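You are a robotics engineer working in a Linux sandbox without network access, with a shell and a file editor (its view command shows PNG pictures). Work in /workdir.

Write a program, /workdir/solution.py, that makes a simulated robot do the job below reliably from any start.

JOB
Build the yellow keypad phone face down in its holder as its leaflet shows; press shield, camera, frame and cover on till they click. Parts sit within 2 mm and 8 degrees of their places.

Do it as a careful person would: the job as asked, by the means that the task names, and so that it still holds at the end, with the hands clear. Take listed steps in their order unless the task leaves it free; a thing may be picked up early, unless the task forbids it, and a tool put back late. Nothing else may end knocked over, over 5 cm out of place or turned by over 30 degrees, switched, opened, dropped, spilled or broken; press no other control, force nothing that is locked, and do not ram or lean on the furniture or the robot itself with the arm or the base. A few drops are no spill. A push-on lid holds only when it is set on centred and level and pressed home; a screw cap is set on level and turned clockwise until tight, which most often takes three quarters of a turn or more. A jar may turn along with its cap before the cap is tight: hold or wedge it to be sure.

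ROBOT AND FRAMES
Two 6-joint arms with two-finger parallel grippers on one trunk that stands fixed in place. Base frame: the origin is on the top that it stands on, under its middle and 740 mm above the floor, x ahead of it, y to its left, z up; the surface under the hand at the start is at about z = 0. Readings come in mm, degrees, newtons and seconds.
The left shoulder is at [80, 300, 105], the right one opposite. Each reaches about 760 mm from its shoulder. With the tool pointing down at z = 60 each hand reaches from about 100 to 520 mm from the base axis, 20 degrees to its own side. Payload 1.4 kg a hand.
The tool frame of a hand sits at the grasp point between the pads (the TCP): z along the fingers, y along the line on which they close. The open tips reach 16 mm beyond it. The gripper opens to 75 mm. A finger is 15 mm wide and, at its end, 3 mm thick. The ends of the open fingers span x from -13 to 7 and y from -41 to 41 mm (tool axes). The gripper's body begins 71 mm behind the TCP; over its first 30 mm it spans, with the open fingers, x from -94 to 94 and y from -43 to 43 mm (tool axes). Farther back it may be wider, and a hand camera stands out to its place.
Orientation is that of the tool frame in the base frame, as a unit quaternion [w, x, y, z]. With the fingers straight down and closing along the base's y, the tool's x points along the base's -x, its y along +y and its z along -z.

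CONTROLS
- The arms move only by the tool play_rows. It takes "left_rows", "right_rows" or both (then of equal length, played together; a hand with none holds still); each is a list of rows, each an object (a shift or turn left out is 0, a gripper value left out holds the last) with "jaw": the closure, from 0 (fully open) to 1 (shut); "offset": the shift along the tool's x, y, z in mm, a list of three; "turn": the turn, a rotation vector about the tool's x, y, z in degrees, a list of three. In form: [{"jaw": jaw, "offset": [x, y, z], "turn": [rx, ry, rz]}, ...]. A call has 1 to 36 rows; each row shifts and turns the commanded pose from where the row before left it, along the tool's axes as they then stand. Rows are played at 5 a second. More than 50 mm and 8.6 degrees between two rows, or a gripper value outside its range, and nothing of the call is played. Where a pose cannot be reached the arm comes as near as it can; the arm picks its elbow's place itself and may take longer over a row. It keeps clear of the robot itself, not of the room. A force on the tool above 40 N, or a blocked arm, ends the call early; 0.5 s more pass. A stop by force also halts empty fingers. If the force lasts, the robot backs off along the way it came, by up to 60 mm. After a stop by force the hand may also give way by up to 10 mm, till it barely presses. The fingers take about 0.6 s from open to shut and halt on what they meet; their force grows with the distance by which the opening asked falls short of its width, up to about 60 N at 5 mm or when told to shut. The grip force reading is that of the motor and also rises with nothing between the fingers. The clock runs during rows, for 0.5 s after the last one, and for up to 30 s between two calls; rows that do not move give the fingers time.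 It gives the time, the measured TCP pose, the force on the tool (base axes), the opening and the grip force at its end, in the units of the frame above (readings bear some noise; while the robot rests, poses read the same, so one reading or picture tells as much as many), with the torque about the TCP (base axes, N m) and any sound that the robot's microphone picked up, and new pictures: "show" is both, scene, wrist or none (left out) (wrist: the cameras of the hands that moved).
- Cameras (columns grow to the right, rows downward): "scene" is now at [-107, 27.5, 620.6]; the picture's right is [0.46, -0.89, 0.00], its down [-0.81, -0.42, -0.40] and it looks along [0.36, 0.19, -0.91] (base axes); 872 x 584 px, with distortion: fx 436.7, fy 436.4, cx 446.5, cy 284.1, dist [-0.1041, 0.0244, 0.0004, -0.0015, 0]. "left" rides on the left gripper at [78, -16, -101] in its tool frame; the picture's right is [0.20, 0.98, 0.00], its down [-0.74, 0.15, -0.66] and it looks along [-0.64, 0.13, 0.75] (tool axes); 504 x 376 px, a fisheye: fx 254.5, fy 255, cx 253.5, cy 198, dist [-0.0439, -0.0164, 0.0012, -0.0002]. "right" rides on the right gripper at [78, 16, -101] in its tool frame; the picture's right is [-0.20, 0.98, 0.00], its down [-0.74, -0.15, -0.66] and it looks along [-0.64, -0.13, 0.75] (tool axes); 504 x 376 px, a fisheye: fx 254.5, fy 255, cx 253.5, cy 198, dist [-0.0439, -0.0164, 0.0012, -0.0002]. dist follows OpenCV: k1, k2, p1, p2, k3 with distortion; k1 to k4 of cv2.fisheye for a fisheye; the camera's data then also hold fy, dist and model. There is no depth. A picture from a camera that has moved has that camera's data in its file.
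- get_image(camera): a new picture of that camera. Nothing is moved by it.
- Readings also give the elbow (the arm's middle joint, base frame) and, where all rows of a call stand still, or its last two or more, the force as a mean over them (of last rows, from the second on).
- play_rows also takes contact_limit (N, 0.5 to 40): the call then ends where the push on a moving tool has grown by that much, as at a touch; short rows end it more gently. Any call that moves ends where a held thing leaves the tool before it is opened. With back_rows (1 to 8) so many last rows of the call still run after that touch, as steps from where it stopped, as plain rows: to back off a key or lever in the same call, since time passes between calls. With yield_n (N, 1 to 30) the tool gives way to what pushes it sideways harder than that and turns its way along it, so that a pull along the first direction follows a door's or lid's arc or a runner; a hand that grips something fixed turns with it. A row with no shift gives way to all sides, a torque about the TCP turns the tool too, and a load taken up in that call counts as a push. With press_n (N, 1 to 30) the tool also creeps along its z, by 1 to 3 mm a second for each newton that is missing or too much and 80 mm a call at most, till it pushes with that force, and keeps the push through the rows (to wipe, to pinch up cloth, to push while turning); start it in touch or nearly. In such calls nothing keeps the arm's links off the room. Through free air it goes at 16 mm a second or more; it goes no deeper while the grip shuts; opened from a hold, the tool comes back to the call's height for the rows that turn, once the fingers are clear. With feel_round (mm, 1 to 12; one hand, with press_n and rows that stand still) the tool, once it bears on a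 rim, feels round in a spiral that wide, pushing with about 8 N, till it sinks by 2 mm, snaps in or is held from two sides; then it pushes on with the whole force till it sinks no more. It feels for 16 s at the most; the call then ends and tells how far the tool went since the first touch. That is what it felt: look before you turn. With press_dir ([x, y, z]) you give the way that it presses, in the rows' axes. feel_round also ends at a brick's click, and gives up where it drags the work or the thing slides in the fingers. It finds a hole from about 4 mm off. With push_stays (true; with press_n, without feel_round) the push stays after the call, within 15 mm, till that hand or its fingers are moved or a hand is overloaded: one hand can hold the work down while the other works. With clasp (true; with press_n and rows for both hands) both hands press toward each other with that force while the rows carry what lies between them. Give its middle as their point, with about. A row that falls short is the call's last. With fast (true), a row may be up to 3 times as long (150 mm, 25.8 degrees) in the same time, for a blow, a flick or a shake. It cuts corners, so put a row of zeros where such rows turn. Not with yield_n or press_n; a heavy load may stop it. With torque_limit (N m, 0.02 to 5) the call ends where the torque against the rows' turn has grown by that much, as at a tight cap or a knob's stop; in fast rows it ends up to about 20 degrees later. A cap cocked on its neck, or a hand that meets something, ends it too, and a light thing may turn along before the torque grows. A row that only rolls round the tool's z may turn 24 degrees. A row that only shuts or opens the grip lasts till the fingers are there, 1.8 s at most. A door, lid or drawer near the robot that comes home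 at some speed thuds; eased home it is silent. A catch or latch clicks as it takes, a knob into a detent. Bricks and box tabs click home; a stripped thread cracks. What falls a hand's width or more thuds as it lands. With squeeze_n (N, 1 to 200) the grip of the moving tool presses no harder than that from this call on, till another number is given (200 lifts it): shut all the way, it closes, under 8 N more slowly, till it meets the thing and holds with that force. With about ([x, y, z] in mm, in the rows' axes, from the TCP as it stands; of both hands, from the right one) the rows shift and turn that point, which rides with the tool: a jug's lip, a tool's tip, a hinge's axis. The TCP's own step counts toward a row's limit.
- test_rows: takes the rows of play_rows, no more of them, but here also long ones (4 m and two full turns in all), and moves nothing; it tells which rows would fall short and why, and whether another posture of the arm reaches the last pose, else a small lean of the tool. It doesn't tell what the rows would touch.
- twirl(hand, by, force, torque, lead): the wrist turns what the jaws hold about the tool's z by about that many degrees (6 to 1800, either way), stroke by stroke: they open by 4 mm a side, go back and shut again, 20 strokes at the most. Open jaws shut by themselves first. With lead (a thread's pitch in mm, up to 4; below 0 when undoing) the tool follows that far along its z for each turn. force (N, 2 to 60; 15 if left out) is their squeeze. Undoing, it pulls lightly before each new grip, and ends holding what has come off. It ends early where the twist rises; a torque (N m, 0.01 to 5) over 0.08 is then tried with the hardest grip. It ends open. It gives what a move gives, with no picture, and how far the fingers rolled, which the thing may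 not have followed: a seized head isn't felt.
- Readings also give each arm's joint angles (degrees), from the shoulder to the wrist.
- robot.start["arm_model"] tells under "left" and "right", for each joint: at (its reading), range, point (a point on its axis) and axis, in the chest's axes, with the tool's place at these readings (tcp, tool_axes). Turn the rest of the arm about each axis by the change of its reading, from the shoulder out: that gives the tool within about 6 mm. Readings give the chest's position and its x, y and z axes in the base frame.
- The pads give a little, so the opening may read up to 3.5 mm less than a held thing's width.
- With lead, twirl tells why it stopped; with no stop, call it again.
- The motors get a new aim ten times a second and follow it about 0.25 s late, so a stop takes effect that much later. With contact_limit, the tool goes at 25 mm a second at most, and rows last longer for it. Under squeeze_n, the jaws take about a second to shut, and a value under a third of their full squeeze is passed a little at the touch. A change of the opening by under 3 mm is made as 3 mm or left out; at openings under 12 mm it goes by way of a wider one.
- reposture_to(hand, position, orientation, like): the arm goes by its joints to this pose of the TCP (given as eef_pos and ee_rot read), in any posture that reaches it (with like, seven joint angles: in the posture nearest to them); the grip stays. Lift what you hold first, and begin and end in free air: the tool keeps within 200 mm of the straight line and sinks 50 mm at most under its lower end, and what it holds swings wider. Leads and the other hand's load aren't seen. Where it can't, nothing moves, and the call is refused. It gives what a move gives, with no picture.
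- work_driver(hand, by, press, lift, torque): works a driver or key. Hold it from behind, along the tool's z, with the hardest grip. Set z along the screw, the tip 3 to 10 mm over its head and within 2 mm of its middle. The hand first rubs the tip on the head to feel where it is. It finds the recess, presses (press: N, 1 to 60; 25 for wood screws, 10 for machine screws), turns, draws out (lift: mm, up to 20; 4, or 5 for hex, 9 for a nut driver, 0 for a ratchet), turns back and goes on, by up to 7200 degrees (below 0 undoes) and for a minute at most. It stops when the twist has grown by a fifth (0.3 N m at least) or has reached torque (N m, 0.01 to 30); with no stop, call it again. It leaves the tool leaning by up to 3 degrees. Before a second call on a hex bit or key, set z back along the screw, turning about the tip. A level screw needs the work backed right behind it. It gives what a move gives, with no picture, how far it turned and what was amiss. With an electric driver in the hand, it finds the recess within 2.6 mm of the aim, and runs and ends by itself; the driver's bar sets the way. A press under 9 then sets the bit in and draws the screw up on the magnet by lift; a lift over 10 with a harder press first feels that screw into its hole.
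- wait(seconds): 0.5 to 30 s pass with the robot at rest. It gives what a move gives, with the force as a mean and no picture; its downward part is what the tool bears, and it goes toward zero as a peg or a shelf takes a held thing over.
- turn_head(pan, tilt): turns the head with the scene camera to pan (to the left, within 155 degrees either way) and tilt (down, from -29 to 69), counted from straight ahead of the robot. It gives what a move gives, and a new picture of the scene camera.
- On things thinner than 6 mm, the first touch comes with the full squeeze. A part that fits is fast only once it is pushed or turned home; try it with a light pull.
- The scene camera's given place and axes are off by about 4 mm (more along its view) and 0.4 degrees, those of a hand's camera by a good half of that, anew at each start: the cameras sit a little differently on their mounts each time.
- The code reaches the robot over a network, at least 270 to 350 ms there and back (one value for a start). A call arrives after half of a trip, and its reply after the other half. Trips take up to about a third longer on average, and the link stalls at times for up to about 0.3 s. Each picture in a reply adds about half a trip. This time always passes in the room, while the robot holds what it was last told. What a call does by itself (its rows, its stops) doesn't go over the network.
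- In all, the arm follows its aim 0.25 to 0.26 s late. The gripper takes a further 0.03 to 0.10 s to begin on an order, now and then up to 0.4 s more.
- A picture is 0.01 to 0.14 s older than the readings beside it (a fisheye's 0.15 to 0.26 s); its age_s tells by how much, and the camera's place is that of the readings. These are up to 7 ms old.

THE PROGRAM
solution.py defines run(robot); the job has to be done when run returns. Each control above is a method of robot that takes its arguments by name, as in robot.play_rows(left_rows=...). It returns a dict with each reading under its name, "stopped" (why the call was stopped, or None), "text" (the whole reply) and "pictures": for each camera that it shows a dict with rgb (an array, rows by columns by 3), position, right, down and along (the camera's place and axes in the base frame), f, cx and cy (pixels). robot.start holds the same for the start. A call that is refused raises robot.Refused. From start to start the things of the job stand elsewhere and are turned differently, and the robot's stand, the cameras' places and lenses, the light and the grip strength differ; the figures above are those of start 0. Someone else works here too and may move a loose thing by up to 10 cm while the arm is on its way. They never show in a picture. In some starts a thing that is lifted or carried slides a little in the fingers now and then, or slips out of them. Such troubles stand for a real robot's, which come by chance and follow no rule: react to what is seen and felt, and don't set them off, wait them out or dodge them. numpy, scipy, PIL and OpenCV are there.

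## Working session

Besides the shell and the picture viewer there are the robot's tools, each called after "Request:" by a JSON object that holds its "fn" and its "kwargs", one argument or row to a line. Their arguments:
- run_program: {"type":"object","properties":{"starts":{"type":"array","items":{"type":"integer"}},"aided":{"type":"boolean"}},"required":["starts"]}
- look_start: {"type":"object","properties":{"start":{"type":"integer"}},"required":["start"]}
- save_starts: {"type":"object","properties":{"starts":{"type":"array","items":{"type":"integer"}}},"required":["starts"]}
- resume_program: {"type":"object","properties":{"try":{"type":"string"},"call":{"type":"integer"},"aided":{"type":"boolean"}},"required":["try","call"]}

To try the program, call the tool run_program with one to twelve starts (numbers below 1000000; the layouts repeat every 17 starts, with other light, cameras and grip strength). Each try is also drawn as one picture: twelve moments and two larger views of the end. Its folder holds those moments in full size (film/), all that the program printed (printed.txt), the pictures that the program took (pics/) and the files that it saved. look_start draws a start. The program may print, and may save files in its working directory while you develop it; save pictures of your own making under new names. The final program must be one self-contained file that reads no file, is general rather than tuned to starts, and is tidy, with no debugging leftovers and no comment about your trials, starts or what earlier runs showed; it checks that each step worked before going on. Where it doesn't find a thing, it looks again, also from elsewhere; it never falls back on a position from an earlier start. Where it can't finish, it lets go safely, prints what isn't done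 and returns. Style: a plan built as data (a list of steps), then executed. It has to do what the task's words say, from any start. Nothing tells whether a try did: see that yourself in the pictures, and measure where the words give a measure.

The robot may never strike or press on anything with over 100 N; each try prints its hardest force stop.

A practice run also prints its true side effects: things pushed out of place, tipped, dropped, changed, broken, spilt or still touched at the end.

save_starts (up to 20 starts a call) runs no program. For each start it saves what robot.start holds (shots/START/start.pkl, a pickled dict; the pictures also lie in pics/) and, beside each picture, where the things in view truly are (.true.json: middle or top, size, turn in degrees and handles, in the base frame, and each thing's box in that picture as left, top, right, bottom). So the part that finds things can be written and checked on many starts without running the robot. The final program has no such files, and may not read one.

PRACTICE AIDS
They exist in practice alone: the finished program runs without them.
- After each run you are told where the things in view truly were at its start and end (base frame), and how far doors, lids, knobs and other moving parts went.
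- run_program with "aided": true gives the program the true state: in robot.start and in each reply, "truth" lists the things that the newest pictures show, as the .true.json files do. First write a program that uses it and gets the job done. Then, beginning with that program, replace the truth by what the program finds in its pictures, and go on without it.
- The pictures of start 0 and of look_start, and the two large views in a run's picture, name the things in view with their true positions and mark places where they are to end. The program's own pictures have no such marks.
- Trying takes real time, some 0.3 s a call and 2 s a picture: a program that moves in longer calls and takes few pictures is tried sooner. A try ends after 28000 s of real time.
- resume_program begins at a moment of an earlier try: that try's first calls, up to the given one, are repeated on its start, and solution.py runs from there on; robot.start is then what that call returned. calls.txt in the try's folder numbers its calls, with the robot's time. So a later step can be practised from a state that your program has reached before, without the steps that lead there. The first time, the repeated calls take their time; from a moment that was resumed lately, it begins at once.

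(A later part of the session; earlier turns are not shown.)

```bash
cd /workdir/dev; cat src/l_parts.py src/m_job.py
```

```text
# ---------------------------------------------------------------- handling parts


def nearest_seat(world, name):
    part = PARTS[name]
    return flat(*part.seat, np.round(yaw_of(world.pose(name, part.host)) / part.same) * part.same)


def lie_of(world, name):
    """How a part lies in the frame of its seat."""
    return inv(nearest_seat(world, name)) @ world.pose(name, PARTS[name].host)


def pick(bench, move):
    """Takes a part by its sides and lifts it."""
    world, hand, name, grasp, part = bench.world, move.hand, move.name, move.grasp, PARTS[move.name]
    axis, planned = grasp.kind[0], world.places[name]
    width, window = part.size[axis], (part.tips[1] - part.tips[0]) / 2

    def goal():
        return world.pose(name) @ grasp.hold

    relief, sweep = Relief(world), finger_sweep(width - 6, grasp.opening + 6)
    hover = 6.5 - min(0.0, *(relief.gaps(goal() @ pose((x, 0, 0)), sweep).min() for x in (-3, 3)))
    bench.travel(hand, goal(), hover + 19, opening=grasp.opening)
    if not bench.look(hand, name, slack=doubt_of(4, 4, 0.3, 0.3, 0.3, 5)):
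        raise Gone(f"the {name} is not where it was")
    if np.linalg.norm((world.places[name] - planned)[:2, 3]) > 4:
        raise Trouble(f"the {name} has shifted")
    hand.drive(hand.stance(goal()) + hand.shoulder(hover), look=True)
    for _ in range(4):
        if not bench.look(hand, name):
            raise Gone(f"the {name} is not where it was")
        if hand.trim(goal(), (grasp.opening - width) / 8, 2.0):
            break
    on_floor = grasp.clearance < 2.5 and world.parents[name] != part.host
    if on_floor:
        hand.sink(hand.place[2, 3] - goal()[2, 3] + grasp.clearance + 1, look=True)
        bench.look(hand, name)
        bench.feel(hand, name, raised(grasp.hold, -grasp.clearance), 2.5)
    if not on_floor or grasp.clearance > window + 0.1 or abs(hand.place[2, 3] - goal()[2, 3] + grasp.clearance) > 1:
        for attempt in range(10):
            slack = window + 0.06 * max(attempt - 3, 0)
            if hand.trim(goal(), 0.8, 1.0, (-slack, slack)):
                break
            if not bench.look(hand, name) or tilt_of(inv(goal()) @ hand.place) > 6:
                raise Missed(f"the fingers do not get round the {name}")
    say('  pick err', err(hand, goal()))
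    hand.grip(0, part.squeeze)
    if not width - 3.5 < hand.width < width + 1.5:
        raise Missed(f"the fingers did not close on the {name}")
    order = [0, 1, 2, 3, 4, 5] if axis else [1, 0, 2, 4, 3, 5]
    world.hand_to(name, hand.side)
    world.loosen(name, doubt_of(*np.array([0.3, 3, 0.2, 3, 0.7, 5])[order]))
    world.measure(hand.side, name, inv(grasp.hold), np.array([99, 0.1, 99, 0.3, 99, 0.3])[order])
    hand.holding = name
    hand.drive(hand.over(hand.angles, 25), [hand.angles + hand.shoulder(8)], look=True)
    if hand.width < width - 3.5:
        raise Missed(f"the {name} did not come up with the fingers")
    bench.look(hand, name)
    say('  in hand', step_of(inv(grasp.hold) @ world.pose(hand.side, name)), hand.width)


def insert(bench, move):
    """Lines the held part up over its seat by sight, sets it down there and lets go."""
    world, hand, name, part, seat = bench.world, move.hand, move.name, PARTS[move.name], move.berth.place

    def goal(rise=0.0):
        return raised(world.pose(part.host) @ seat @ world.pose(hand.side, name), rise)

    for rise in (22, 34):
        bench.travel(hand, goal(), rise)
        if bench.look(hand, part.host, name, slack=SHIFTED):
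            break
    else:
        raise Trouble(f"the {name} and the {part.host} are not both to be seen")
    say('  in hand', step_of(inv(move.grasp.hold) @ world.pose(hand.side, name)), hand.width)
    hand.drive(hand.stance(goal(part.depth)) + hand.shoulder(12), look=True)
    bench.look(hand, part.host, name)
    hand.drive(hand.stance(goal(part.depth)) + hand.shoulder(6), look=True)
    for jitter in ((0, 0), (0, 0), (0.5, 0), (-0.5, 0), None):
        for attempt in range(8):
            bench.look(hand, part.host)
            within = part.play * (0.45 + 0.04 * attempt)
            if hand.trim(pose((*(jitter or (0, 0)), 0)) @ goal(part.depth), within, np.degrees(2 * within / max(part.size[:2]))):
                break
        say('  lined', step_of(inv(seat) @ world.pose(name, part.host)), attempt)
        hand.sink(hand.place[2, 3] - goal()[2, 3], look=True)
        bench.look(hand, part.host, name)
        lie = inv(seat) @ world.pose(name, part.host)
        ray = lie[:3, 3] - (inv(seat) @ world.pose(hand.camera, part.host))[:3, 3]
        offset = lie[:2, 3] + ray[:2] / ray[2] * (np.clip(lie[2, 3], 0, part.depth + part.proud) - lie[2, 3])
        low = lie[2, 3] < part.depth + part.proud or hand.place[2, 3] < (world.pose(part.host) @ seat)[2, 3] + 1.0
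        say('  down ', step_of(lie), offset, low, hand.reply[hand.side + '_contact_force'], true(name))
        if jitter is None or low and np.abs(offset).max() < part.play + 0.15:
            break
        hand.drive(hand.stance(goal(part.depth)) + hand.shoulder(6), [hand.angles + hand.shoulder(11)], look=True)
    release(bench, move, min(max(12.2, part.size[move.grasp.kind[0]] + 4.5), part.room))


def lay_down(bench, move):
    """Sets the held part down on a rack."""
    world, hand, name, berth = bench.world, move.hand, move.name, move.berth

    def goal():
        return world.pose(berth.host) @ berth.place @ world.pose(hand.side, name)

    bench.travel(hand, goal(), 22)
    bench.look(hand, berth.host, name)
    hand.drive(hand.stance(goal()) + hand.shoulder(8), look=True)
    for _ in range(3):
        bench.look(hand, berth.host)
        if hand.trim(goal(), 0.7, 3):
            break
    hand.sink(hand.place[2, 3] - goal()[2, 3])
    release(bench, move, max(14, PARTS[name].size[move.grasp.kind[0]] + 8))
    world.put(name, berth.host, berth.place, doubt_of(1.5, 1.5, 0.15, 0.3, 0.3, 4))


def release(bench, move, opening):
    """Takes the strain off the hand, lets go of the held part and draws the fingers up clear of it."""
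    hand = move.hand
    hand.play([hand.ease()] * 2)
    hand.grip(opening)
    bench.world.hand_to(move.name, move.berth.host)
    hand.holding = None
    hand.rise(16, pace=0.2)


def inspect(bench, names, clicked):
    """Looks at parts in the phone from three sides, and returns those that do not lie flat in their seats."""
    world = bench.world
    for name in names:
        part = PARTS[name]
        tilt = np.degrees(1.2 / np.array(part.size[1::-1]))
        seat = raised(nearest_seat(world, name), part.proud * (name not in clicked))
        world.put(name, part.host, seat, doubt_of(1, 1, 1, *tilt, 2 * tilt.min()))
    world.loosen("shell", doubt_of(0.4, 0.4, 0, 0, 0, 0.3))
    middle = np.mean([world.pose(name)[:3, 3] for name in names], axis=0)
    hand, views = bench.hover(middle, CLEAR - middle[2]), Counter()
    for _ in bench.circle(hand):
        views.update(name for name, found in bench.sight(hand, names, SHIFTED).items() if found.taken)
    bad = []
    for name in names:
        part, lie = PARTS[name], lie_of(world, name)
        rise = lie[2, 3] - part.proud * (name not in clicked)
        say('RESULT', name, step_of(lie), views[name], true(name))
        if views[name] < 2 or rise > 0.55 * part.depth or np.abs(lie[:2, 3]).max() > part.play + 0.6:
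            bad.append(name)
    return bad


def press(bench, name, spot, clicked):
    """Presses on a spot of a part with the shut fingers, harder and harder, until `clicked()` holds."""
    hand, stand = bench.fingertip(name, spot)
    bench.touch(hand, name, stand)
    for force in (8, 14, 20, 26, 32):
        if not clicked():
            hand.play([hand.leaning(np.array([0, 0, -force]))] * 4, pace=0.3)
            say('  press', force, err(hand, bench.world.pose(name) @ stand), hand.reply[hand.side + '_contact_force'], sounds(hand.reply))
    hand.play([hand.ease()] * 2, pace=0.3)
    hand.rise(16, pace=0.3)
# ---------------------------------------------------------------- the job

PLAN = [
    ("survey",), ("take_stock",), ("gauge_fingers",),
    ("fit", "shell"),
    ("fit", "earpiece"), ("fit", "keypad"), ("fit", "display"), ("check", "shell", "earpiece", "keypad", "display"),
    ("fit", "board"),
    ("fit", "camera"), ("press", "camera"), ("fit", "shield"), ("press", "shield"),
    ("fit", "motor"), ("fit", "lamp"),
    ("fit", "sim"), ("fit", "speaker"), ("check", "motor", "lamp", "sim", "speaker"),
    ("fit", "frame"), ("press", "frame"),
    ("fit", "battery"),
    ("fit", "cover"), ("press", "cover"), ("check", "shell"),
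]


class Job:
    """The steps of the plan. Each returns once it has worked, and raises Stuck if it cannot be done."""

    def __init__(self, robot):
        self.bench = Bench(robot)
        self.world, self.finder = self.bench.world, Finder(self.bench)
        self.move = None            # the move that is under way
        self.clicked, self.clicks_before = set(), {}

    def survey(self):
        """Learns how the hands' cameras sit, and finds holder and racks with the head's camera."""
        bench, world = self.bench, self.world
        for hand in bench.hands:
            observe_fingers(world, hand)
            bench.park(hand)
            for opening in (45, 18):
                hand.grip(opening, look=True)
                observe_fingers(world, hand)
        for pan, tilt in ((0, 62), (25, 60), (-25, 60), (0, 48)):
            picture = Picture(bench.robot.turn_head(pan=pan, tilt=tilt)["pictures"]["scene"], "scene")
            world.put("scene", None, picture.read, doubt_of(4, 4, 5, 0.4, 0.4, 0.4))
            if all([name in world.places or self.spot_fixture(picture, name) for name in FIXTURES]):
                return
        raise Stuck("the holder and both racks are not to be seen")

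    def spot_fixture(self, picture, name):
        world, doubt = self.world, doubt_of(10, 10, 0.2, 0.05, 0.05, 3)
        stock = [part for part in PARTS if PARTS[part].rack == name]
        world.put(name, None, flat(340, 0, 0, -90), doubt)
        for part in stock:
            world.put(part, name, flat(*PARTS[part].slot, RACK_TOP), doubt_of(0.4, 0.4, 0.1, 0.2, 0.2, 0.7))
        for _, thing in search(picture, Shape(assemble(world, name)), world.pose(name, "scene"), 460, range(-40, 41, 4), 3.0):
            place = world.pose("scene") @ thing
            world.put(name, None, flat(*place[:2, 3], 0, yaw_of(place)), doubt)
            found = observe(world, picture, name, None)
            if found.taken and found.likeness > SURE:
                return True
        for thing in stock + [name]:
            world.forget(thing)
        return False

    def take_stock(self):
        """Looks over the racks, and takes the parts that are not in their slots off the map."""
        bench, world = self.bench, self.world
        for rack, spots in ((BIG, [(85, 0, 0), (-85, 0, 0)]), (SMALL, [(0, -65, 0), (0, 65, 0)])):
            likeness = dict.fromkeys(world.children(rack), 0.0)
            for spot in spots:
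                view = bench.view(bench.hover(carry(world.pose(rack), spot), HIGH))
                for name in likeness:
                    likeness[name] = max(likeness[name], observe(world, view, name, None).likeness)
            say('stock', {name: round(value, 2) for name, value in likeness.items()})
            for name in likeness:
                if likeness[name] < 0.35:
                    world.forget(name)

    def gauge_fingers(self):
        """Each hand touches some flat tops within its reach, to learn where its fingers end."""
        bench = self.bench
        for hand in sorted(bench.hands, key=lambda hand: hand is not bench.active):
            for name, spot in (("battery", (0, 0, 5.3)), ("holder", (0, 0, 22)), ("board", (0, 10, 1.3))):
                try:
                    stand = bench.fingertip(name, spot, [hand])[1] if name in self.world.places else None
                    if stand is not None and tilt_of(stand) < 12:
                        bench.touch(hand, name, stand)
                        bench.feel(hand, name, stand, 1.6)
                        hand.rise(16)
                except Trouble:
                    self.recover()

    def fit(self, name):
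        """Puts a part in its seat from wherever it lies, and goes on until it is seen to sit well."""
        misses = Counter()
        for _ in range(14):
            try:
                posture = self.finder.find(name)
                if self.at_seat(posture) and not inspect(self.bench, [name], self.clicked):
                    return
                self.shift(posture, misses)
            except Trouble as trouble:
                say('TROUBLE', trouble)
                self.recover(trouble)
        raise Stuck(f"the {name} does not go into its seat")

    def at_seat(self, posture):
        part = PARTS[posture]
        if part.host not in self.world.places:
            return False
        lie = step_of(lie_of(self.world, posture))
        return self.world.parents[posture] == part.host or np.abs(lie[:3]).max() < 3 and np.abs(lie[3:]).max() < 10

    def shift(self, posture, misses, to_seat=True):
        """Picks a part up and takes it to its seat, or else to a rack."""
        bench = self.bench
        self.move = move = Planner(bench, posture, misses).plan(to_seat)
        if move is None:
            self.finder.lose(posture)
            raise Trouble(f"no hand can take the {posture}")
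        say(move.hand.side, posture, 'kind', move.grasp.kind, 'hold', step_of(move.grasp.hold), 'open', move.grasp.opening, 'clear', move.grasp.clearance, 'to', move.berth.host, step_of(move.berth.place), 'cost', move.cost)
        self.clicks_before[posture] = self.clicks()
        try:
            pick(bench, move)
        except Missed:
            misses[move.grasp.kind] += 1
            raise
        (insert if move.berth.seat else lay_down)(bench, move)
        if not PARTS[posture].host:
            self.finder.lose(posture)

    def check(self, *names):
        """Looks over parts again before they are covered, and puts right those that have been disturbed."""
        for name in inspect(self.bench, names, self.clicked):
            self.fit(name)

    def clicks(self):
        return sum(hand.clicks for hand in self.bench.hands)

    def press(self, name):
        """Presses a part till it clicks. One that does not is taken out and put in again."""
        def clicked():
            return self.clicks() > self.clicks_before[name]

        for _ in range(3):
            try:
                for spot in PARTS[name].spots * 2:
                    if not clicked():
                        press(self.bench, name, spot, clicked)
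                say('PRESSED', name, clicked())
                if not clicked():
                    self.shift(name, Counter())
            except Trouble as trouble:
                say('TROUBLE', trouble)
                self.recover(trouble)
            if clicked():
                self.clicked.add(name)
                return
            self.fit(name)
        raise Stuck(f"the {name} does not click")

    def recover(self, trouble=None):
        """Gets the hand empty and clear of the work, and the map right about what it held."""
        hand, move = self.bench.active, self.move
        if isinstance(trouble, Gone):
            self.finder.lose(move.name)
        if hand is None:
            return
        hand.play([hand.ease()] * 3, pace=0.3)
        if hand.holding and hand.width > PARTS[move.name].size[move.grasp.kind[0]] - 3.5:
            self.put_aside()
        elif hand.holding:
            self.finder.lose(hand.holding)
            hand.holding = None
        elif hand.width > 1.5 and hand.reply[hand.side + "_grasp_force"] > 5:
            hand.grip(max(12.2, hand.width + 4.5))
        if hand.place[2, 3] < CLEAR - 5:
            hand.drive(hand.over(hand.angles, CLEAR - hand.place[2, 3]), [hand.angles + hand.shoulder(8)], pace=0.5)

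    def put_aside(self):
        """Lays the held part down on a rack, from where it can be taken anew."""
        bench, move = self.bench, self.move
        hand, planner = move.hand, Planner(bench, move.name, Counter())
        holds = [self.world.pose(hand.side, move.name), move.grasp.hold]
        for hold, berth in itertools.product(holds, planner.stages()):
            end = planner.place_of(berth) @ hold
            if planner.awkwardness(hand, end) < np.inf and bench.reaches(hand, end):
                self.world.places[move.name] = inv(hold)
                lay_down(bench, Move(move.name, hand, move.grasp, berth, 0.0))
                return self.finder.lose(move.name)
        raise Stuck(f"there is nowhere to put the {move.name}")

    def withdraw(self):
        if self.bench.active:
            self.bench.park(self.bench.active)


def run(robot):
    job = Job(robot)
    for index, (step, *arguments) in enumerate(PLAN):
        say('=====', step, *arguments)
        try:
            getattr(job, step)(*arguments)
        except (Stuck, Trouble, robot.Refused) as trouble:
            print(f"Stopped: {trouble}. Not done:", ", ".join(" ".join(step) for step in PLAN[index:]))
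            break
    job.withdraw()
```

```bash
cd /workdir/dev; cat src/i_bench.py src/k_moves.py src/f_map.py
```

```text
# ---------------------------------------------------------------- moving and looking

CLEAR = 56.0            # height at which the finger ends travel over the work
HIGH = 115.0            # height at which they clear everything else on the table
SLID = doubt_of(1.5, 0.02, 1.0, 0.05, 3, 0.05)      # in the hand's frame
SHIFTED = doubt_of(1.5, 1.5, 1.0, 3, 3, 3)


class Bench:
    """The two hands and the map, with the moves and looks that all steps share."""

    def __init__(self, robot):
        self.robot, self.world = robot, Map()
        self.hands = [Hand(robot, self.world, side) for side in ("left", "right")]
        self.active = None

    def park(self, hand):
        way = 1 if hand.side == "left" else -1
        up = hand.over(hand.angles, max(0.0, HIGH - hand.place[2, 3]))
        hand.drive(hand.stance(hand_pose((240, 485 * way, 150), 45 * way, 25)), [up])
        if self.active is hand:
            self.active = None

    def make_way(self, hand):
        if self.active not in (None, hand):
            self.park(self.active)

    def cramped(self, place):
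        """Whether the gripper's body is close to the foot of an arm with the hand in this pose."""
        return place[2, 3] < 100 and min(hand.distance(carry(place, (0, 0, 100))) for hand in self.hands) < 200

    def reaches(self, hand, goal):
        if not hand.reaches(goal):
            return False
        if self.cramped(goal):
            self.make_way(hand)
            return hand.permits(goal)
        return True

    def travel(self, hand, goal, rise, **options):
        """Up, across and down to some height over a pose, with the other hand out of the way."""
        self.make_way(hand)
        self.active, here, there = hand, hand.place, hand.stance(goal)
        cruise = HIGH if self.cramped(here) or self.cramped(goal) else np.clip(max(here[2, 3], goal[2, 3]), CLEAR, HIGH)
        stops = [hand.over(hand.angles, max(0.0, cruise - here[2, 3])), hand.over(there, max(rise, cruise - goal[2, 3]))]
        near = np.linalg.norm((goal - here)[:2, 3]) < 45 and here[2, 3] > goal[2, 3] + rise - 14 and not self.cramped(goal)
        hand.drive(hand.over(there, rise), [] if near else stops, look=True, **options)

    def hover(self, point, height):
        """Points the nearer hand at a point from some height over it, as steeply as it can. Returns that hand."""
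        for hand in sorted(self.hands, key=lambda hand: hand.distance(point) - 60 * (hand is self.active)):
            for pitch in (0, 5, 10, -10, 15, 20, -20, 25, 30, 35, 40):
                goal = hand_pose(point, hand.bearing(point), pitch) @ pose((0, 0, height / np.cos(np.radians(pitch))))
                if self.reaches(hand, goal):
                    self.travel(hand, goal, 0, opening=OPEN)
                    return hand
        raise Trouble("no hand gets over that place")

    def circle(self, hand):
        """Rolls the wrist to either side, and yields before and after each turn: the camera has then moved."""
        middle = hand.angles
        yield
        for side in (1, -1):
            angles = middle + 40 * side * ROLL
            if self.reaches(hand, hand.true_pose(angles)[0]):
                hand.drive(angles, look=True)
                yield

    def view(self, hand):
        """A picture of the hand's camera, whose place is corrected by the fixtures that it shows."""
        picture = hand.picture()
        picture.hidden |= grow(picture.fingers, 2)
        for name in FIXTURES:
            observe(self.world, picture, name, None)
        picture.place = self.world.pose(picture.camera)
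        return picture

    def sight(self, hand, names, slack=None):
        """Looks with a hand's camera at things and at what they lie on. Returns the fit of each."""
        world, picture = self.world, hand.picture()
        hidden = grow(picture.fingers, 2).astype(np.uint8)
        if hand.holding:
            hidden |= cover_of(world, picture, hand.holding)
        lying = [name for name in names if name != hand.holding]
        stack = stack_of(world, lying[0]) if lying else [None]
        for lower, upper in zip(stack, stack[1:]):
            observe(world, picture, lower, hidden, without=upper if len(lying) == 1 and stack[0] == "holder" else None)
        fits = {name: observe(world, picture, name, hidden, slack=slack) for name in lying}
        if hand.holding in names:
            turned = adjoint(world.pose(hand.side, hand.holding))
            fits[hand.holding] = observe(world, picture, hand.holding, grow(picture.fingers, 1).astype(np.uint8),
                                         slack=turned @ SLID @ turned.T, over=stack[0])
        return fits

    def look(self, hand, *names, slack=None):
        """Tells whether all these things are seen where they should be, unless they are out of view."""
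        fits = self.sight(hand, names, slack).values()
        return all(found.taken or found.seen < 0.15 for found in fits) and any(found.taken for found in fits)

    def fingertip(self, name, spot, hands=None):
        """The hand that best reaches a spot on a thing with its shut fingers, and its pose in the thing's frame."""
        point = carry(self.world.pose(name), spot)
        options = itertools.product(hands or self.hands, range(0, 31, 5))
        for hand, pitch in sorted(options, key=lambda option: option[1] + 4 * (option[0] is not self.active)):
            goal = hand_pose(point, hand.bearing(point), pitch) @ pose((6.4 if pitch else 1, 0, 0))
            if self.reaches(hand, goal):
                return hand, inv(self.world.pose(name)) @ goal
        raise Trouble(f"no hand reaches the {name}")

    def touch(self, hand, name, stand):
        """Sets the shut fingers gently on a thing, with the hand in this pose of the thing's frame."""
        def goal():
            return self.world.pose(name) @ stand

        self.travel(hand, goal(), 24, opening=0, squeeze_n=10)
        if not self.look(hand, name):
            raise Trouble(f"the {name} is not to be seen")
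        hand.drive(hand.stance(goal()) + hand.shoulder(6), look=True)
        for _ in range(3):
            self.look(hand, name)
            if hand.trim(goal(), 0.8, 10):
                break
        hand.sink(hand.place[2, 3] - goal()[2, 3] + 1, look=True)
        self.look(hand, name)
        say('  touch', name, err(hand, goal()), hand.reply[hand.side + '_contact_force'])

    def feel(self, hand, name, stand, within):
        """Takes in that the hand bears on something, and so stands as high as this pose in a thing's frame."""
        error = hand.place[2, 3] - (self.world.pose(name) @ stand)[2, 3]
        say('  feel', name, error)
        if abs(error) < within:
            place = inv(self.world.pose(name)) @ raised(hand.place, -error)
            self.world.measure(name, hand.side, place, (99, 99, 0.2, 99, 99, 99))
# ---------------------------------------------------------------- planning how to move a part

MOST_ROLL = 125.0


@dataclass
class Berth:
    """A place where a part can be set down: its seat, or somewhere to take hold of it anew."""
    host: str
    place: np.ndarray
    seat: bool = False


@dataclass
class Grasp:
    hold: np.ndarray        # the hand's pose in the part's frame
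    kind: tuple             # the axis along which the fingers close, and which way round the hand is
    opening: float
    clearance: float        # how far the hand could go down from there
    fit_for_seat: bool
    cost: float


@dataclass
class Move:
    name: str
    hand: Hand
    grasp: Grasp
    berth: Berth
    cost: float


def hold_for(part, axis, yaw, pitch, shift, tips):
    """The hand's pose in a part's frame, with the pads' touching patch at `shift` from the middle of its sides."""
    lean = np.radians(abs(pitch))
    patch = min(5.5, 0.5 * min(part.size[2] - tips, 3.0) / max(np.tan(lean), 1e-3))
    middle = flat(0, 0, tips + patch * np.sin(lean), yaw - 90 * axis) @ hand_pose((shift, 0, 0), 0, pitch)
    return middle @ pose((6.4 - patch if pitch >= 0 else patch - 4.6, 0, 0))


def finger_sweep(width, opening):
    """Points of the space through which the fingers shut from an opening to a width, in the hand's frame."""
    points = []
    for height in (0, 1.5, 3, 5, 8, 12, 18, 26, 36):
        (near, _), _, (far, outer), _ = finger_section(height, opening, 1)
        x, y = np.meshgrid(*(np.linspace(a, b, 2 + int((b - a) / 2)) for a, b in ((near, far), (width / 2 + 1, outer))))
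        points += [np.c_[x.ravel(), side * y.ravel(), np.full(x.size, height)] for side in (-1, 1)]
    return np.vstack(points)


class Planner:
    """Chooses the hand, the grasp and the place to go to for a part that is on the map."""

    def __init__(self, bench, name, misses):
        self.bench, self.world, self.name, self.part, self.misses = bench, bench.world, name, PARTS[name], misses
        self.relief = Relief(bench.world, name)
        corners = np.vstack([carry(self.world.pose(fixture), np.pad(LOOKS[fixture][0][0], ((0, 0), (0, 1)))) for fixture in FIXTURES])
        self.span = corners[:, 1].min(), corners[:, 1].max()

    def plan(self, to_seat=True):
        """A move straight to the seat if that is easy, or else to a place from which it is; None if there is none."""
        source, to_seat = self.world.pose(self.name), to_seat and self.part.host
        moves = [self.best(source, self.seats())] if to_seat else [None]
        if not moves[0] or moves[0].cost > 45:
            moves.append(self.best(source, self.stages(), onward=to_seat))
        return min(filter(None, moves), key=lambda move: move.cost + 25 * (not move.berth.seat), default=None)

    def seats(self):
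        return [Berth(self.part.host, flat(*self.part.seat, spin), True) for spin in range(0, 360, self.part.same)]

    def stages(self):
        """Free places on the racks. A part on its side is set down there tipped so far that it falls on its back."""
        part, small = self.part, radius_of(self.name) < 35
        spots = [(part.rack, (*part.slot, RACK_TOP))] if part.rack else []
        spots += [(other.rack, (*other.slot, 6 if small and other.rack == BIG else RACK_TOP)) for other in PARTS.values()
                  if other is not part and (other.size[0] > 30 and part.tips[0] >= 0 if small else other.rack == BIG)]
        tipped = np.eye(4) if part.host else pose((0, 0, 0.5 + 0.35 * part.size[1]), turn("x", -45))
        return [Berth(rack, flat(*spot, yaw) @ tipped) for rack, spot in spots for yaw in range(0, 360, 45 if small else 180)
                if self.relief.gaps(self.world.pose(rack) @ flat(*spot, yaw), underside(self.name, -3)).min() > -1.5]

    def place_of(self, berth):
        return self.world.pose(berth.host) @ berth.place

    def grasps(self, source, easy):
        """The grasps whose fingers keep clear of everything round a part that lies in this pose."""
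        part, deeper = self.part, 0.0 if easy else 0.5 * min(sum(self.misses.values()), 2) * (self.part.tips[1] < 0)
        tips, pitches = np.mean(part.tips) - deeper, range(0, 21, 5) if easy else range(-25, 51, 5)
        for axis in range(2 if part.host and part.size[1] < OPEN - 8 else 1):
            width, scale = part.size[axis], max(1.0, part.size[1 - axis] / 20)
            sweeps = [(width + margin, finger_sweep(width, width + margin)) for margin in (12, 6, 3.5)]
            rank = part.grips.find("xy"[axis])
            for yaw, pitch, shift in itertools.product((90, 270), pitches, (0,) if easy else (0, 2, -2, 4, -4)):
                hold = hold_for(part, axis, yaw, pitch, shift * scale, tips)
                for tight, (opening, sweep) in enumerate(sweeps):
                    clearance = self.relief.gaps(source @ hold, sweep).min()
                    lift = max(0.0, 0.3 - clearance)
                    if tips + lift < max(part.size[2] - 0.7, 0.45):
                        plain = rank >= 0 and abs(shift * scale) <= 2 and tips + lift < part.tips[1] + 0.3 and pitch <= 35
                        cost = (abs(pitch) + 3 * (pitch < 0) + 8 * max(rank, 0) + 3 * abs(shift) + 6 * tight + 10 * lift
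                                + 15 * self.misses[axis, yaw] * (not easy))
                        yield Grasp(raised(hold, lift), (axis, yaw), opening, clearance + lift, plain, cost)
                    if lift == 0:
                        break

    def awkwardness(self, hand, place):
        """What a pose of the hand costs: for the wrist's roll, the arm's reach, and a camera over unknown ground."""
        roll, camera = abs(wrap(yaw_of(place) - hand.bearing(place[:3, 3]))), carry(place, (-90, 0, 110))[1]
        outside = max(0.0, self.span[0] - camera, camera - self.span[1])
        return np.inf if roll > MOST_ROLL else 0.02 * roll + 0.01 * hand.distance(place[:3, 3]) + 0.3 * outside

    def best(self, source, berths, onward=False, easy=False):
        """The cheapest move from a pose to one of some berths; with `onward`, one from which the seat is easy to reach."""
        targets, options = [self.place_of(berth) for berth in berths], []
        for grasp, hand in itertools.product(list(self.grasps(source, easy)), self.bench.hands):
            cost = grasp.cost + self.awkwardness(hand, source @ grasp.hold)
            ends = [(self.awkwardness(hand, target @ grasp.hold), index) for index, target in enumerate(targets)
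                    if cost < np.inf and (grasp.fit_for_seat or not berths[index].seat)]
            ends = sorted(end for end in ends if end[0] < np.inf)
            if ends:
                options.append((cost + ends[0][0], cost, grasp, hand, ends))
        leads_on = functools.cache(lambda index: self.best(targets[index], self.seats(), easy=True) is not None)
        for _, cost, grasp, hand, ends in sorted(options, key=lambda option: option[0]):
            if self.bench.reaches(hand, source @ grasp.hold):
                width = self.part.size[grasp.kind[0]]
                sweep = finger_sweep(width, width + 8)
                for end_cost, index in ends:
                    end = targets[index] @ grasp.hold
                    if ((berths[index].seat or self.relief.gaps(end, sweep).min() > -1.0) and self.bench.reaches(hand, end)
                            and (not onward or leads_on(index))):
                        return Move(self.name, hand, grasp, berths[index], cost + end_cost)
        return None
# ---------------------------------------------------------------- the map


def doubt_of(*sigmas):
    return np.diag(np.array(sigmas, float) ** 2)


class Map:
    """Where everything is: a tree of frames and the errors of the arms' readings, under one Kalman filter.

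    A frame's error is a small step in its own axes. The frame None is the robot's base.
    """

    def __init__(self):
        self.state, self.cov = np.zeros(0), np.zeros((0, 0))
        self.slots, self.parents, self.places, self.arms = {}, {}, {}, {}

    def reserve(self, name, doubt):
        """Gives a name its slot in the state, with errors that depend on nothing else."""
        if name not in self.slots:
            self.slots[name] = slice(len(self.state), len(self.state) + len(doubt))
            self.state, self.cov = np.pad(self.state, (0, len(doubt))), np.pad(self.cov, (0, len(doubt)))
        slot = self.slots[name]
        self.cov[slot], self.cov[:, slot] = 0, 0
        self.cov[slot, slot] = doubt
        return slot

    def put(self, name, parent, place, doubt):
        self.reserve(name, doubt)
        self.parents[name], self.places[name] = parent, place

    def forget(self, name):
        del self.parents[name], self.places[name]

    def children(self, name):
        return [child for child, parent in self.parents.items() if parent == name]

    def locate(self, name):
        """A frame's pose, and how its error depends on the state."""
        slope = np.zeros((6, len(self.state)))
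        if name is None:
            return np.eye(4), slope
        if name in self.arms:
            place, slope[:, self.slots[name]] = self.arms[name].true_pose()
            return place, slope
        outer, slope = self.locate(self.parents[name])
        slope = adjoint(inv(self.places[name])) @ slope
        slope[:, self.slots[name]] += np.eye(6)
        return outer @ self.places[name], slope

    def between(self, outer, name):
        (origin, outer_slope), (place, slope) = self.locate(outer), self.locate(name)
        place = inv(origin) @ place
        return place, slope - adjoint(inv(place)) @ outer_slope

    def pose(self, name, outer=None):
        return self.between(outer, name)[0]

    def hand_to(self, name, parent):
        """From now on the frame rides with another parent."""
        place, slope = self.between(parent, name)
        change = np.eye(len(self.state))
        change[self.slots[name]] = slope
        self.cov = change @ self.cov @ change.T
        self.parents[name], self.places[name] = parent, place

    def loosen(self, name, doubt):
        self.cov[self.slots[name], self.slots[name]] += doubt

    def fade(self, indices, share, doubt):
        """Some errors are partly drawn anew."""
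        self.state[indices] *= share
        self.cov[indices] *= share
        self.cov[:, indices] *= share
        self.cov[indices, indices] += (1 - share * share) * doubt

    def learn(self, slope, doubt, step, information):
        """Takes in a finding: something with this slope and doubt was corrected by `step` on that information."""
        gain = self.cov @ slope.T @ np.linalg.inv(doubt)
        self.cov = self.cov - gain @ (doubt - np.linalg.inv(np.linalg.inv(doubt) + information)) @ gain.T
        self.cov = (self.cov + self.cov.T) / 2
        self.state += gain @ step
        for name in self.places:
            self.places[name] = self.places[name] @ nudge(self.state[self.slots[name]])
            self.state[self.slots[name]] = 0

    def measure(self, outer, name, place, sigmas):
        """Takes in that a frame has this pose in another, within so much on each axis."""
        guess, slope = self.between(outer, name)
        doubt = slope @ self.cov @ slope.T + 1e-6 * np.eye(6)
        information = np.linalg.inv(doubt_of(*sigmas))
        step = np.linalg.solve(np.linalg.inv(doubt) + information, information @ step_of(inv(guess) @ place))
        self.learn(slope, doubt, step, information)
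```

```bash
cd /workdir/dev; cat src/h_sight.py src/j_find.py
```

```text
# ---------------------------------------------------------------- looking

VIEW_DOUBT = doubt_of(0.12, 0.12, 0.2, 0.12, 0.12, 0.06)     # what no single picture can get better than


def assemble(world, name, without=None):
    """The prisms of a thing with all that lies on it."""
    prisms = list(LOOKS[name])
    for child in world.children(name):
        if child != without:
            place = world.places[child]
            prisms += moved(assemble(world, child, without), *place[:3, 3], yaw_of(place))
    return prisms


def stack_of(world, name):
    """All that a thing lies in or on, from the bottom up, and the thing itself."""
    return (stack_of(world, world.parents[name]) if world.parents[name] in LOOKS else []) + [name]


def root_of(world, name):
    return stack_of(world, name)[0]


def cover_of(world, picture, name):
    """The pixels that a thing may cover."""
    shape = Shape(assemble(world, name))
    corners = [(x, y, z) for x in (shape.low[0] - 1, shape.high[0] + 1) for y in (shape.low[1] - 1, shape.high[1] + 1)
               for z in (0, shape.high[2])]
    return picture.outline(carry(world.pose(name, picture.camera), corners))


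def observe(world, picture, name, hidden, without=None, least=0.36, slack=None, over=None):
    """Aligns a thing's model with a picture and, if they match, tells the map. Returns the fit.

    With `slack`, a thing that is not where the map expects it is taken to have moved by about so much.
    `over` names what is behind a held thing.
    """
    shape = Shape(assemble(world, name, without))
    guess, slope = world.between(picture.camera, name)
    doubt = slope @ world.cov @ slope.T + VIEW_DOUBT
    eye = inv(guess)[:3, 3]
    low, high = np.maximum(shape.low, eye - 1.7 * eye[2]), np.minimum(shape.high, eye + 1.7 * eye[2])
    if eye[2] < 20 or (high - low)[:2].min() < 4:
        return Fit(guess, np.zeros((6, 6)))
    pixel = np.linalg.norm(eye - np.clip(eye * (1, 1, 0), low + (high - low) / 4, high - (high - low) / 4)) / picture.focal[0]
    cell = max(0.7 * pixel, np.sqrt(np.prod((high - low)[:2]) / 60000))
    if without:
        hidden = hidden | cover_of(world, picture, without)
    root = over or root_of(world, name)
    backdrop = None if root == name else (Shape(assemble(world, root, name)), world.pose(root, picture.camera))
    start, reach = guess, 3 * np.sqrt(doubt[0, 0] + doubt[1, 1] + doubt[2, 2] / 2)
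    if reach > 9 * cell:
        turns = 2 * np.sqrt(doubt[5, 5]) * np.linspace(-1, 1, 5) if doubt[5, 5] > 2 else [0]
        for _, start in search(picture, shape, guess, reach, turns, max(2 * cell, reach / 30), hidden):
            pass
    if reach > 4 * cell:
        start = fit(picture, shape, guess, doubt, 2 * cell, start, hidden, (low, high), backdrop, 6).place
    found = fit(picture, shape, guess, doubt, cell, start, hidden, (low, high), backdrop)
    step = step_of(inv(guess) @ found.place)
    found.surprise = np.sqrt(step @ np.linalg.solve(doubt, step))
    if slack is not None and found.seen > 0.15 and (found.match < least or found.surprise > 4.5):
        world.loosen(name, slack)
        return observe(world, picture, name, hidden, without, least, over=over)
    found.taken = found.match > least and found.seen > 0.15 and found.surprise < 7
    if found.taken:
        world.learn(slope, doubt, step, found.information)
    return found


def observe_fingers(world, hand):
    """Learns how the hand's camera sits on its mount from the look of the empty fingers."""
    picture, shape = hand.picture(), Shape(fingers_look(hand.width), FINGER_SECTIONS[0, 0])
    guess, slope = world.between(hand.camera, hand.side + " fingers")
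    doubt = slope @ world.cov @ slope.T + doubt_of(0.15, 0.1, 0.25, 0.02, 0.02, 0.02)
    window = ((-10, -hand.width / 2 - 12), (42, hand.width / 2 + 12))
    found = fit(picture, shape, guess, doubt, 1.2, window=window)
    found = fit(picture, shape, guess, doubt, 0.5, found.place, window=window)
    if found.match > 0.8:
        world.learn(slope, doubt, step_of(inv(guess) @ found.place), found.information)
    return found


def fixture_at(world, place, margin):
    """The holder or rack that a pose lies on or close by, or None."""
    gaps = {name: (np.abs((inv(world.pose(name)) @ place)[:2, 3]) - LOOKS[name][0][0].max(0)).max() for name in FIXTURES}
    name = min(gaps, key=gaps.get)
    return name if gaps[name] < margin else None


def radius_of(name):
    return np.hypot(*PARTS[name].size[:2]) / 2


def underside(name, inset=0.0):
    """A grid of points over a part's underside."""
    x, y = np.meshgrid(*(np.linspace(inset - size / 2, size / 2 - inset, 2 + int(size / 2)) for size in PARTS[name].size[:2]))
    return np.c_[x.ravel(), y.ravel(), np.zeros(x.size)]


class Relief:
    """How high the things on the map stand over the table, each a millimetre wider than it is."""
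    CORNER, CELL = np.array([0.0, -750.0]), 0.5

    def __init__(self, world, without=None):
        self.heights = np.zeros((3000, 1400), np.float32)
        places = {name: world.pose(name) for name in LOOKS if name in world.places and without not in stack_of(world, name)}
        tops = [carry(places[name], np.c_[outline, np.full(len(outline), high)]) for name in places for outline, _, high, _ in LOOKS[name]]
        for top in sorted(tops, key=lambda top: top[:, 2].max()):
            corners = np.round((top[:, :2] - self.CORNER) / self.CELL * 16).astype(np.int32)
            cv2.fillPoly(self.heights, [corners], float(top[:, 2].max()), shift=4)
        self.heights = cv2.dilate(self.heights, cv2.getStructuringElement(cv2.MORPH_ELLIPSE, (5, 5)))

    def gaps(self, place, points):
        """How high some points of a frame lie over the relief."""
        points = carry(place, points)
        x, y = np.clip(np.round((points[:, :2] - self.CORNER) / self.CELL), 0, np.array(self.heights.shape[::-1]) - 1).astype(int).T
        return points[:, 2] - self.heights[y, x]
# ---------------------------------------------------------------- finding a part that may lie anywhere

LOW = 48.0                      # height of the finger ends over a part for a close look
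SURE, LIKELY = 0.45, 0.25       # likenesses
FAR = 545.0                     # the leaflet stands beyond this
LEANS = [(np.cos(angle), np.sin(angle), 0) for angle in np.radians(np.arange(0, 360, 60))]


@dataclass
class Lead:
    likeness: float
    posture: str            # the part's name, or that of its look on its side
    place: np.ndarray


def postures_of(name):
    return [name, ON_SIDE[name]] if name in ON_SIDE else [name]


def loose_doubt(posture):
    tilt = 8 if radius_of(posture) > 12 else 4
    return doubt_of(4, 4, 6, tilt, tilt, 10)


def lead_to(posture, likeness, place):
    """A part on its side shows little of itself, so that its likeness counts for less."""
    return Lead(likeness - (0 if PARTS[posture].host else 0.15), posture, place)


def sightings(world, view, name, plane, reach, thorough):
    """Leads to where a view shows a part on a level plane, within reach of its origin; the best first."""
    backdrops = {fixture: (Shape(assemble(world, fixture)), inv(view.place) @ world.pose(fixture)) for fixture in FIXTURES}
    pixel, leads = np.linalg.norm((view.place - plane)[:3, 3]) / view.focal[0], []
    for posture in postures_of(name):
        shape, radius, doubt = Shape(LOOKS[posture]), radius_of(posture), loose_doubt(posture)
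        cell = max(0.8 * pixel, radius / 16)
        yaws = np.arange(0, PARTS[posture].same, min(30, np.degrees(2.5 * cell / radius)))
        found = search(view, shape, inv(view.place) @ plane, reach, yaws, cell, count=3)
        if thorough and posture == name:
            leaning = []
            for axis in LEANS:
                half = np.abs(np.cross(axis, (0, 0, 1))) @ PARTS[name].size / 2
                rise = min(0.45 * half, 14)
                lean = pose(rotation=turn(axis, np.degrees(np.arcsin(rise / half))))
                leaning += search(view, shape, inv(view.place) @ raised(plane, rise), reach, yaws, cell, count=2, lean=lean)
            found += sorted(leaning, key=lambda pair: -pair[0])[:4]
        for _, thing in found:
            backdrop = backdrops.get(fixture_at(world, view.place @ thing, radius + 5))
            rough = fit(view, shape, thing, doubt, 1.5 * cell, backdrop=backdrop, rounds=6)
            fine = fit(view, shape, thing, doubt, max(0.7 * pixel, radius / 50), rough.place, backdrop=backdrop, rounds=6)
            leads.append(lead_to(posture, fine.likeness, view.place @ fine.place))
    return sorted(leads, key=lambda lead: -lead.likeness)


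def triangulate(world, views, lead):
    """A lead as several views bear it out, worked out on a map of its own."""
    sketch, posture = Map(), lead.posture
    for name in LOOKS:
        if name in world.places:
            sketch.put(name, world.parents[name], world.places[name], np.zeros((6, 6)))
    parent = fixture_at(world, lead.place, radius_of(posture) + 5)
    sketch.put(posture, parent, inv(world.pose(parent)) @ lead.place, loose_doubt(posture))
    for _ in range(2):
        sketch.reserve(posture, loose_doubt(posture))
        likenesses = []
        for view in views:
            sketch.put(view.camera, None, view.place, doubt_of(0.3, 0.3, 0.3, 0.08, 0.08, 0.08))
            found = observe(sketch, view, posture, None, least=0.25)
            likenesses.append(found.likeness * found.taken)
    return lead_to(posture, np.sort(likenesses)[-2:].mean(), sketch.pose(posture))


def settle(world, name):
    """Takes in that a part rests on what is under it, and that it lies level unless it is propped up."""
    relief, place, points = Relief(world, name), world.pose(name), underside(name, 1.5)
    level = tilt_of(place) < 3 or np.median(relief.gaps(place, points)) < 1.8
    place, tilt = (flat(*place[:3, 3], yaw_of(place)), 0.3) if level else (place, 99)
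    gaps = relief.gaps(place, points)
    gaps = gaps[np.abs(gaps) < 3.5]
    rest = raised(place, -np.percentile(gaps, 25 if level else 0)) if len(gaps) else place
    world.measure(None, name, rest, (99, 99, (0.3 if level else 1.0) if len(gaps) else 99, tilt, tilt, 99))


class Finder:
    """Searches the table with the hands' cameras for parts that are not on the map."""

    def __init__(self, bench):
        self.bench, self.world = bench, bench.world
        self.leads, self.hints, self.round = {name: [] for name in PARTS if PARTS[name].host}, {}, None

    def lose(self, posture):
        """Takes a part off the map, with all that lies in it, and keeps in mind where it was."""
        for child in self.world.children(posture):
            self.lose(child)
        name = next(name for name in self.leads if posture in postures_of(name))
        self.hints[name], self.leads[name] = self.world.pose(posture)[:2, 3], []
        self.world.forget(posture)

    def posture(self, name):
        return next((posture for posture in postures_of(name) if posture in self.world.places), None)

    def find(self, name):
        """Makes sure that a part is on the map, and returns the name under which it is there."""
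        if not self.posture(name) and not any(self.tour(name, spots) for spots in self.tours(name)):
            raise Stuck(f"the {name} is nowhere to be seen")
        return self.posture(name)

    def raster(self, xs, ys):
        middle = self.world.pose("holder")[1, 3]
        return [(x, middle + y) for column, y in enumerate(ys) for x in xs[::-1 if column % 2 else 1]]

    def usual_round(self):
        """The places about the holder, going on from the one that was looked at last."""
        self.round = self.round or deque(self.raster((160, 310, 460), (30, -120, -270, 180)))
        for _ in range(len(self.round)):
            self.round.rotate(-1)
            yield self.round[-1]

    def tours(self, name):
        """Lists of places to look at: where the part was last, round that, and then all over the table, twice."""
        if name in self.hints:
            hint = self.hints.pop(name)
            yield [hint]
            yield [hint + offset for offset in ((-60, -60), (60, -60), (60, 60), (-60, 60))]
        yield self.usual_round()
        yield self.raster((150, 240, 380, 460), (-45, -195, -320, 105, 255, 405))

    def tour(self, name, spots):
        if self.follow(name, SURE):
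            return True
        for x, y in spots:
            self.scout(name, np.array((np.clip(x, 150, 460), y, 0)))
            if self.follow(name, SURE):
                return True
        return self.follow(name, LIKELY)

    def scout(self, wanted, spot):
        """Looks at a place from high up, and notes leads to all parts that are missing."""
        try:
            view = self.bench.view(self.bench.hover(spot, HIGH))
        except Trouble:
            return
        holder, planes = self.world.pose("holder"), [(flat(*spot[:2], 2), 110)]
        if np.abs(holder[:2, 3] - spot[:2]).max() < 130:
            planes.append((raised(holder, -Relief(self.world).gaps(holder, underside("shell")).mean()), 70))
        for name, leads in self.leads.items():
            for plane, reach in planes if not self.posture(name) else []:
                found = sightings(self.world, view, name, plane, reach, name == wanted)
                leads += [lead for lead in found if lead.likeness > LIKELY and lead.place[0, 3] < FAR]
                say(' scout', np.array(spot), name, [(l.posture[-4:], round(l.likeness, 2), l.place[:3, 3].round().tolist()) for l in found[:2]])

    def follow(self, name, least):
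        """Goes after the best few leads of at least this likeness. Tells whether one led to the part."""
        for _ in range(3):
            lead = max(self.leads[name], key=lambda lead: lead.likeness, default=None)
            if lead is None or lead.likeness < least:
                break
            self.leads[name] = [other for other in self.leads[name] if np.linalg.norm((other.place - lead.place)[:2, 3]) > 15]
            if self.confirm(name, lead):
                return True
        return False

    def confirm(self, name, lead):
        """Looks at a lead from three sides, high up and then close by, and puts the part on the map if it is there."""
        bench, world = self.bench, self.world
        for close in (False, True):
            point = lead.place[:3, 3]
            try:
                hand = bench.hover(point, LOW if close else HIGH - point[2])
            except Trouble:
                return False
            views = [bench.view(hand) for _ in bench.circle(hand)]
            bottom = carry(lead.place, underside(lead.posture))[:, 2].min()
            leads = [lead] + sightings(world, views[0], name, flat(*point[:2], max(bottom, 0)), 12 + radius_of(name) / 4, True)[:3]
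            lead = max((triangulate(world, views, one) for one in leads), key=lambda one: one.likeness)
            say(' confirm', lead.posture, lead.likeness, step_of(lead.place), tilt_of(lead.place), len(views), true(name))
            if lead.likeness < (SURE if close else LIKELY + 0.05) or not -8 < lead.place[2, 3] < 50:
                return False
        world.put(lead.posture, hand.camera, inv(views[-1].place) @ lead.place, doubt_of(0.7, 0.7, 1.5, 2, 2, 2))
        world.hand_to(lead.posture, fixture_at(world, lead.place, radius_of(name) + 5))
        settle(world, lead.posture)
        say(' FOUND', lead.posture, world.parents[lead.posture], step_of(world.pose(lead.posture)), true(name))
        return True
```

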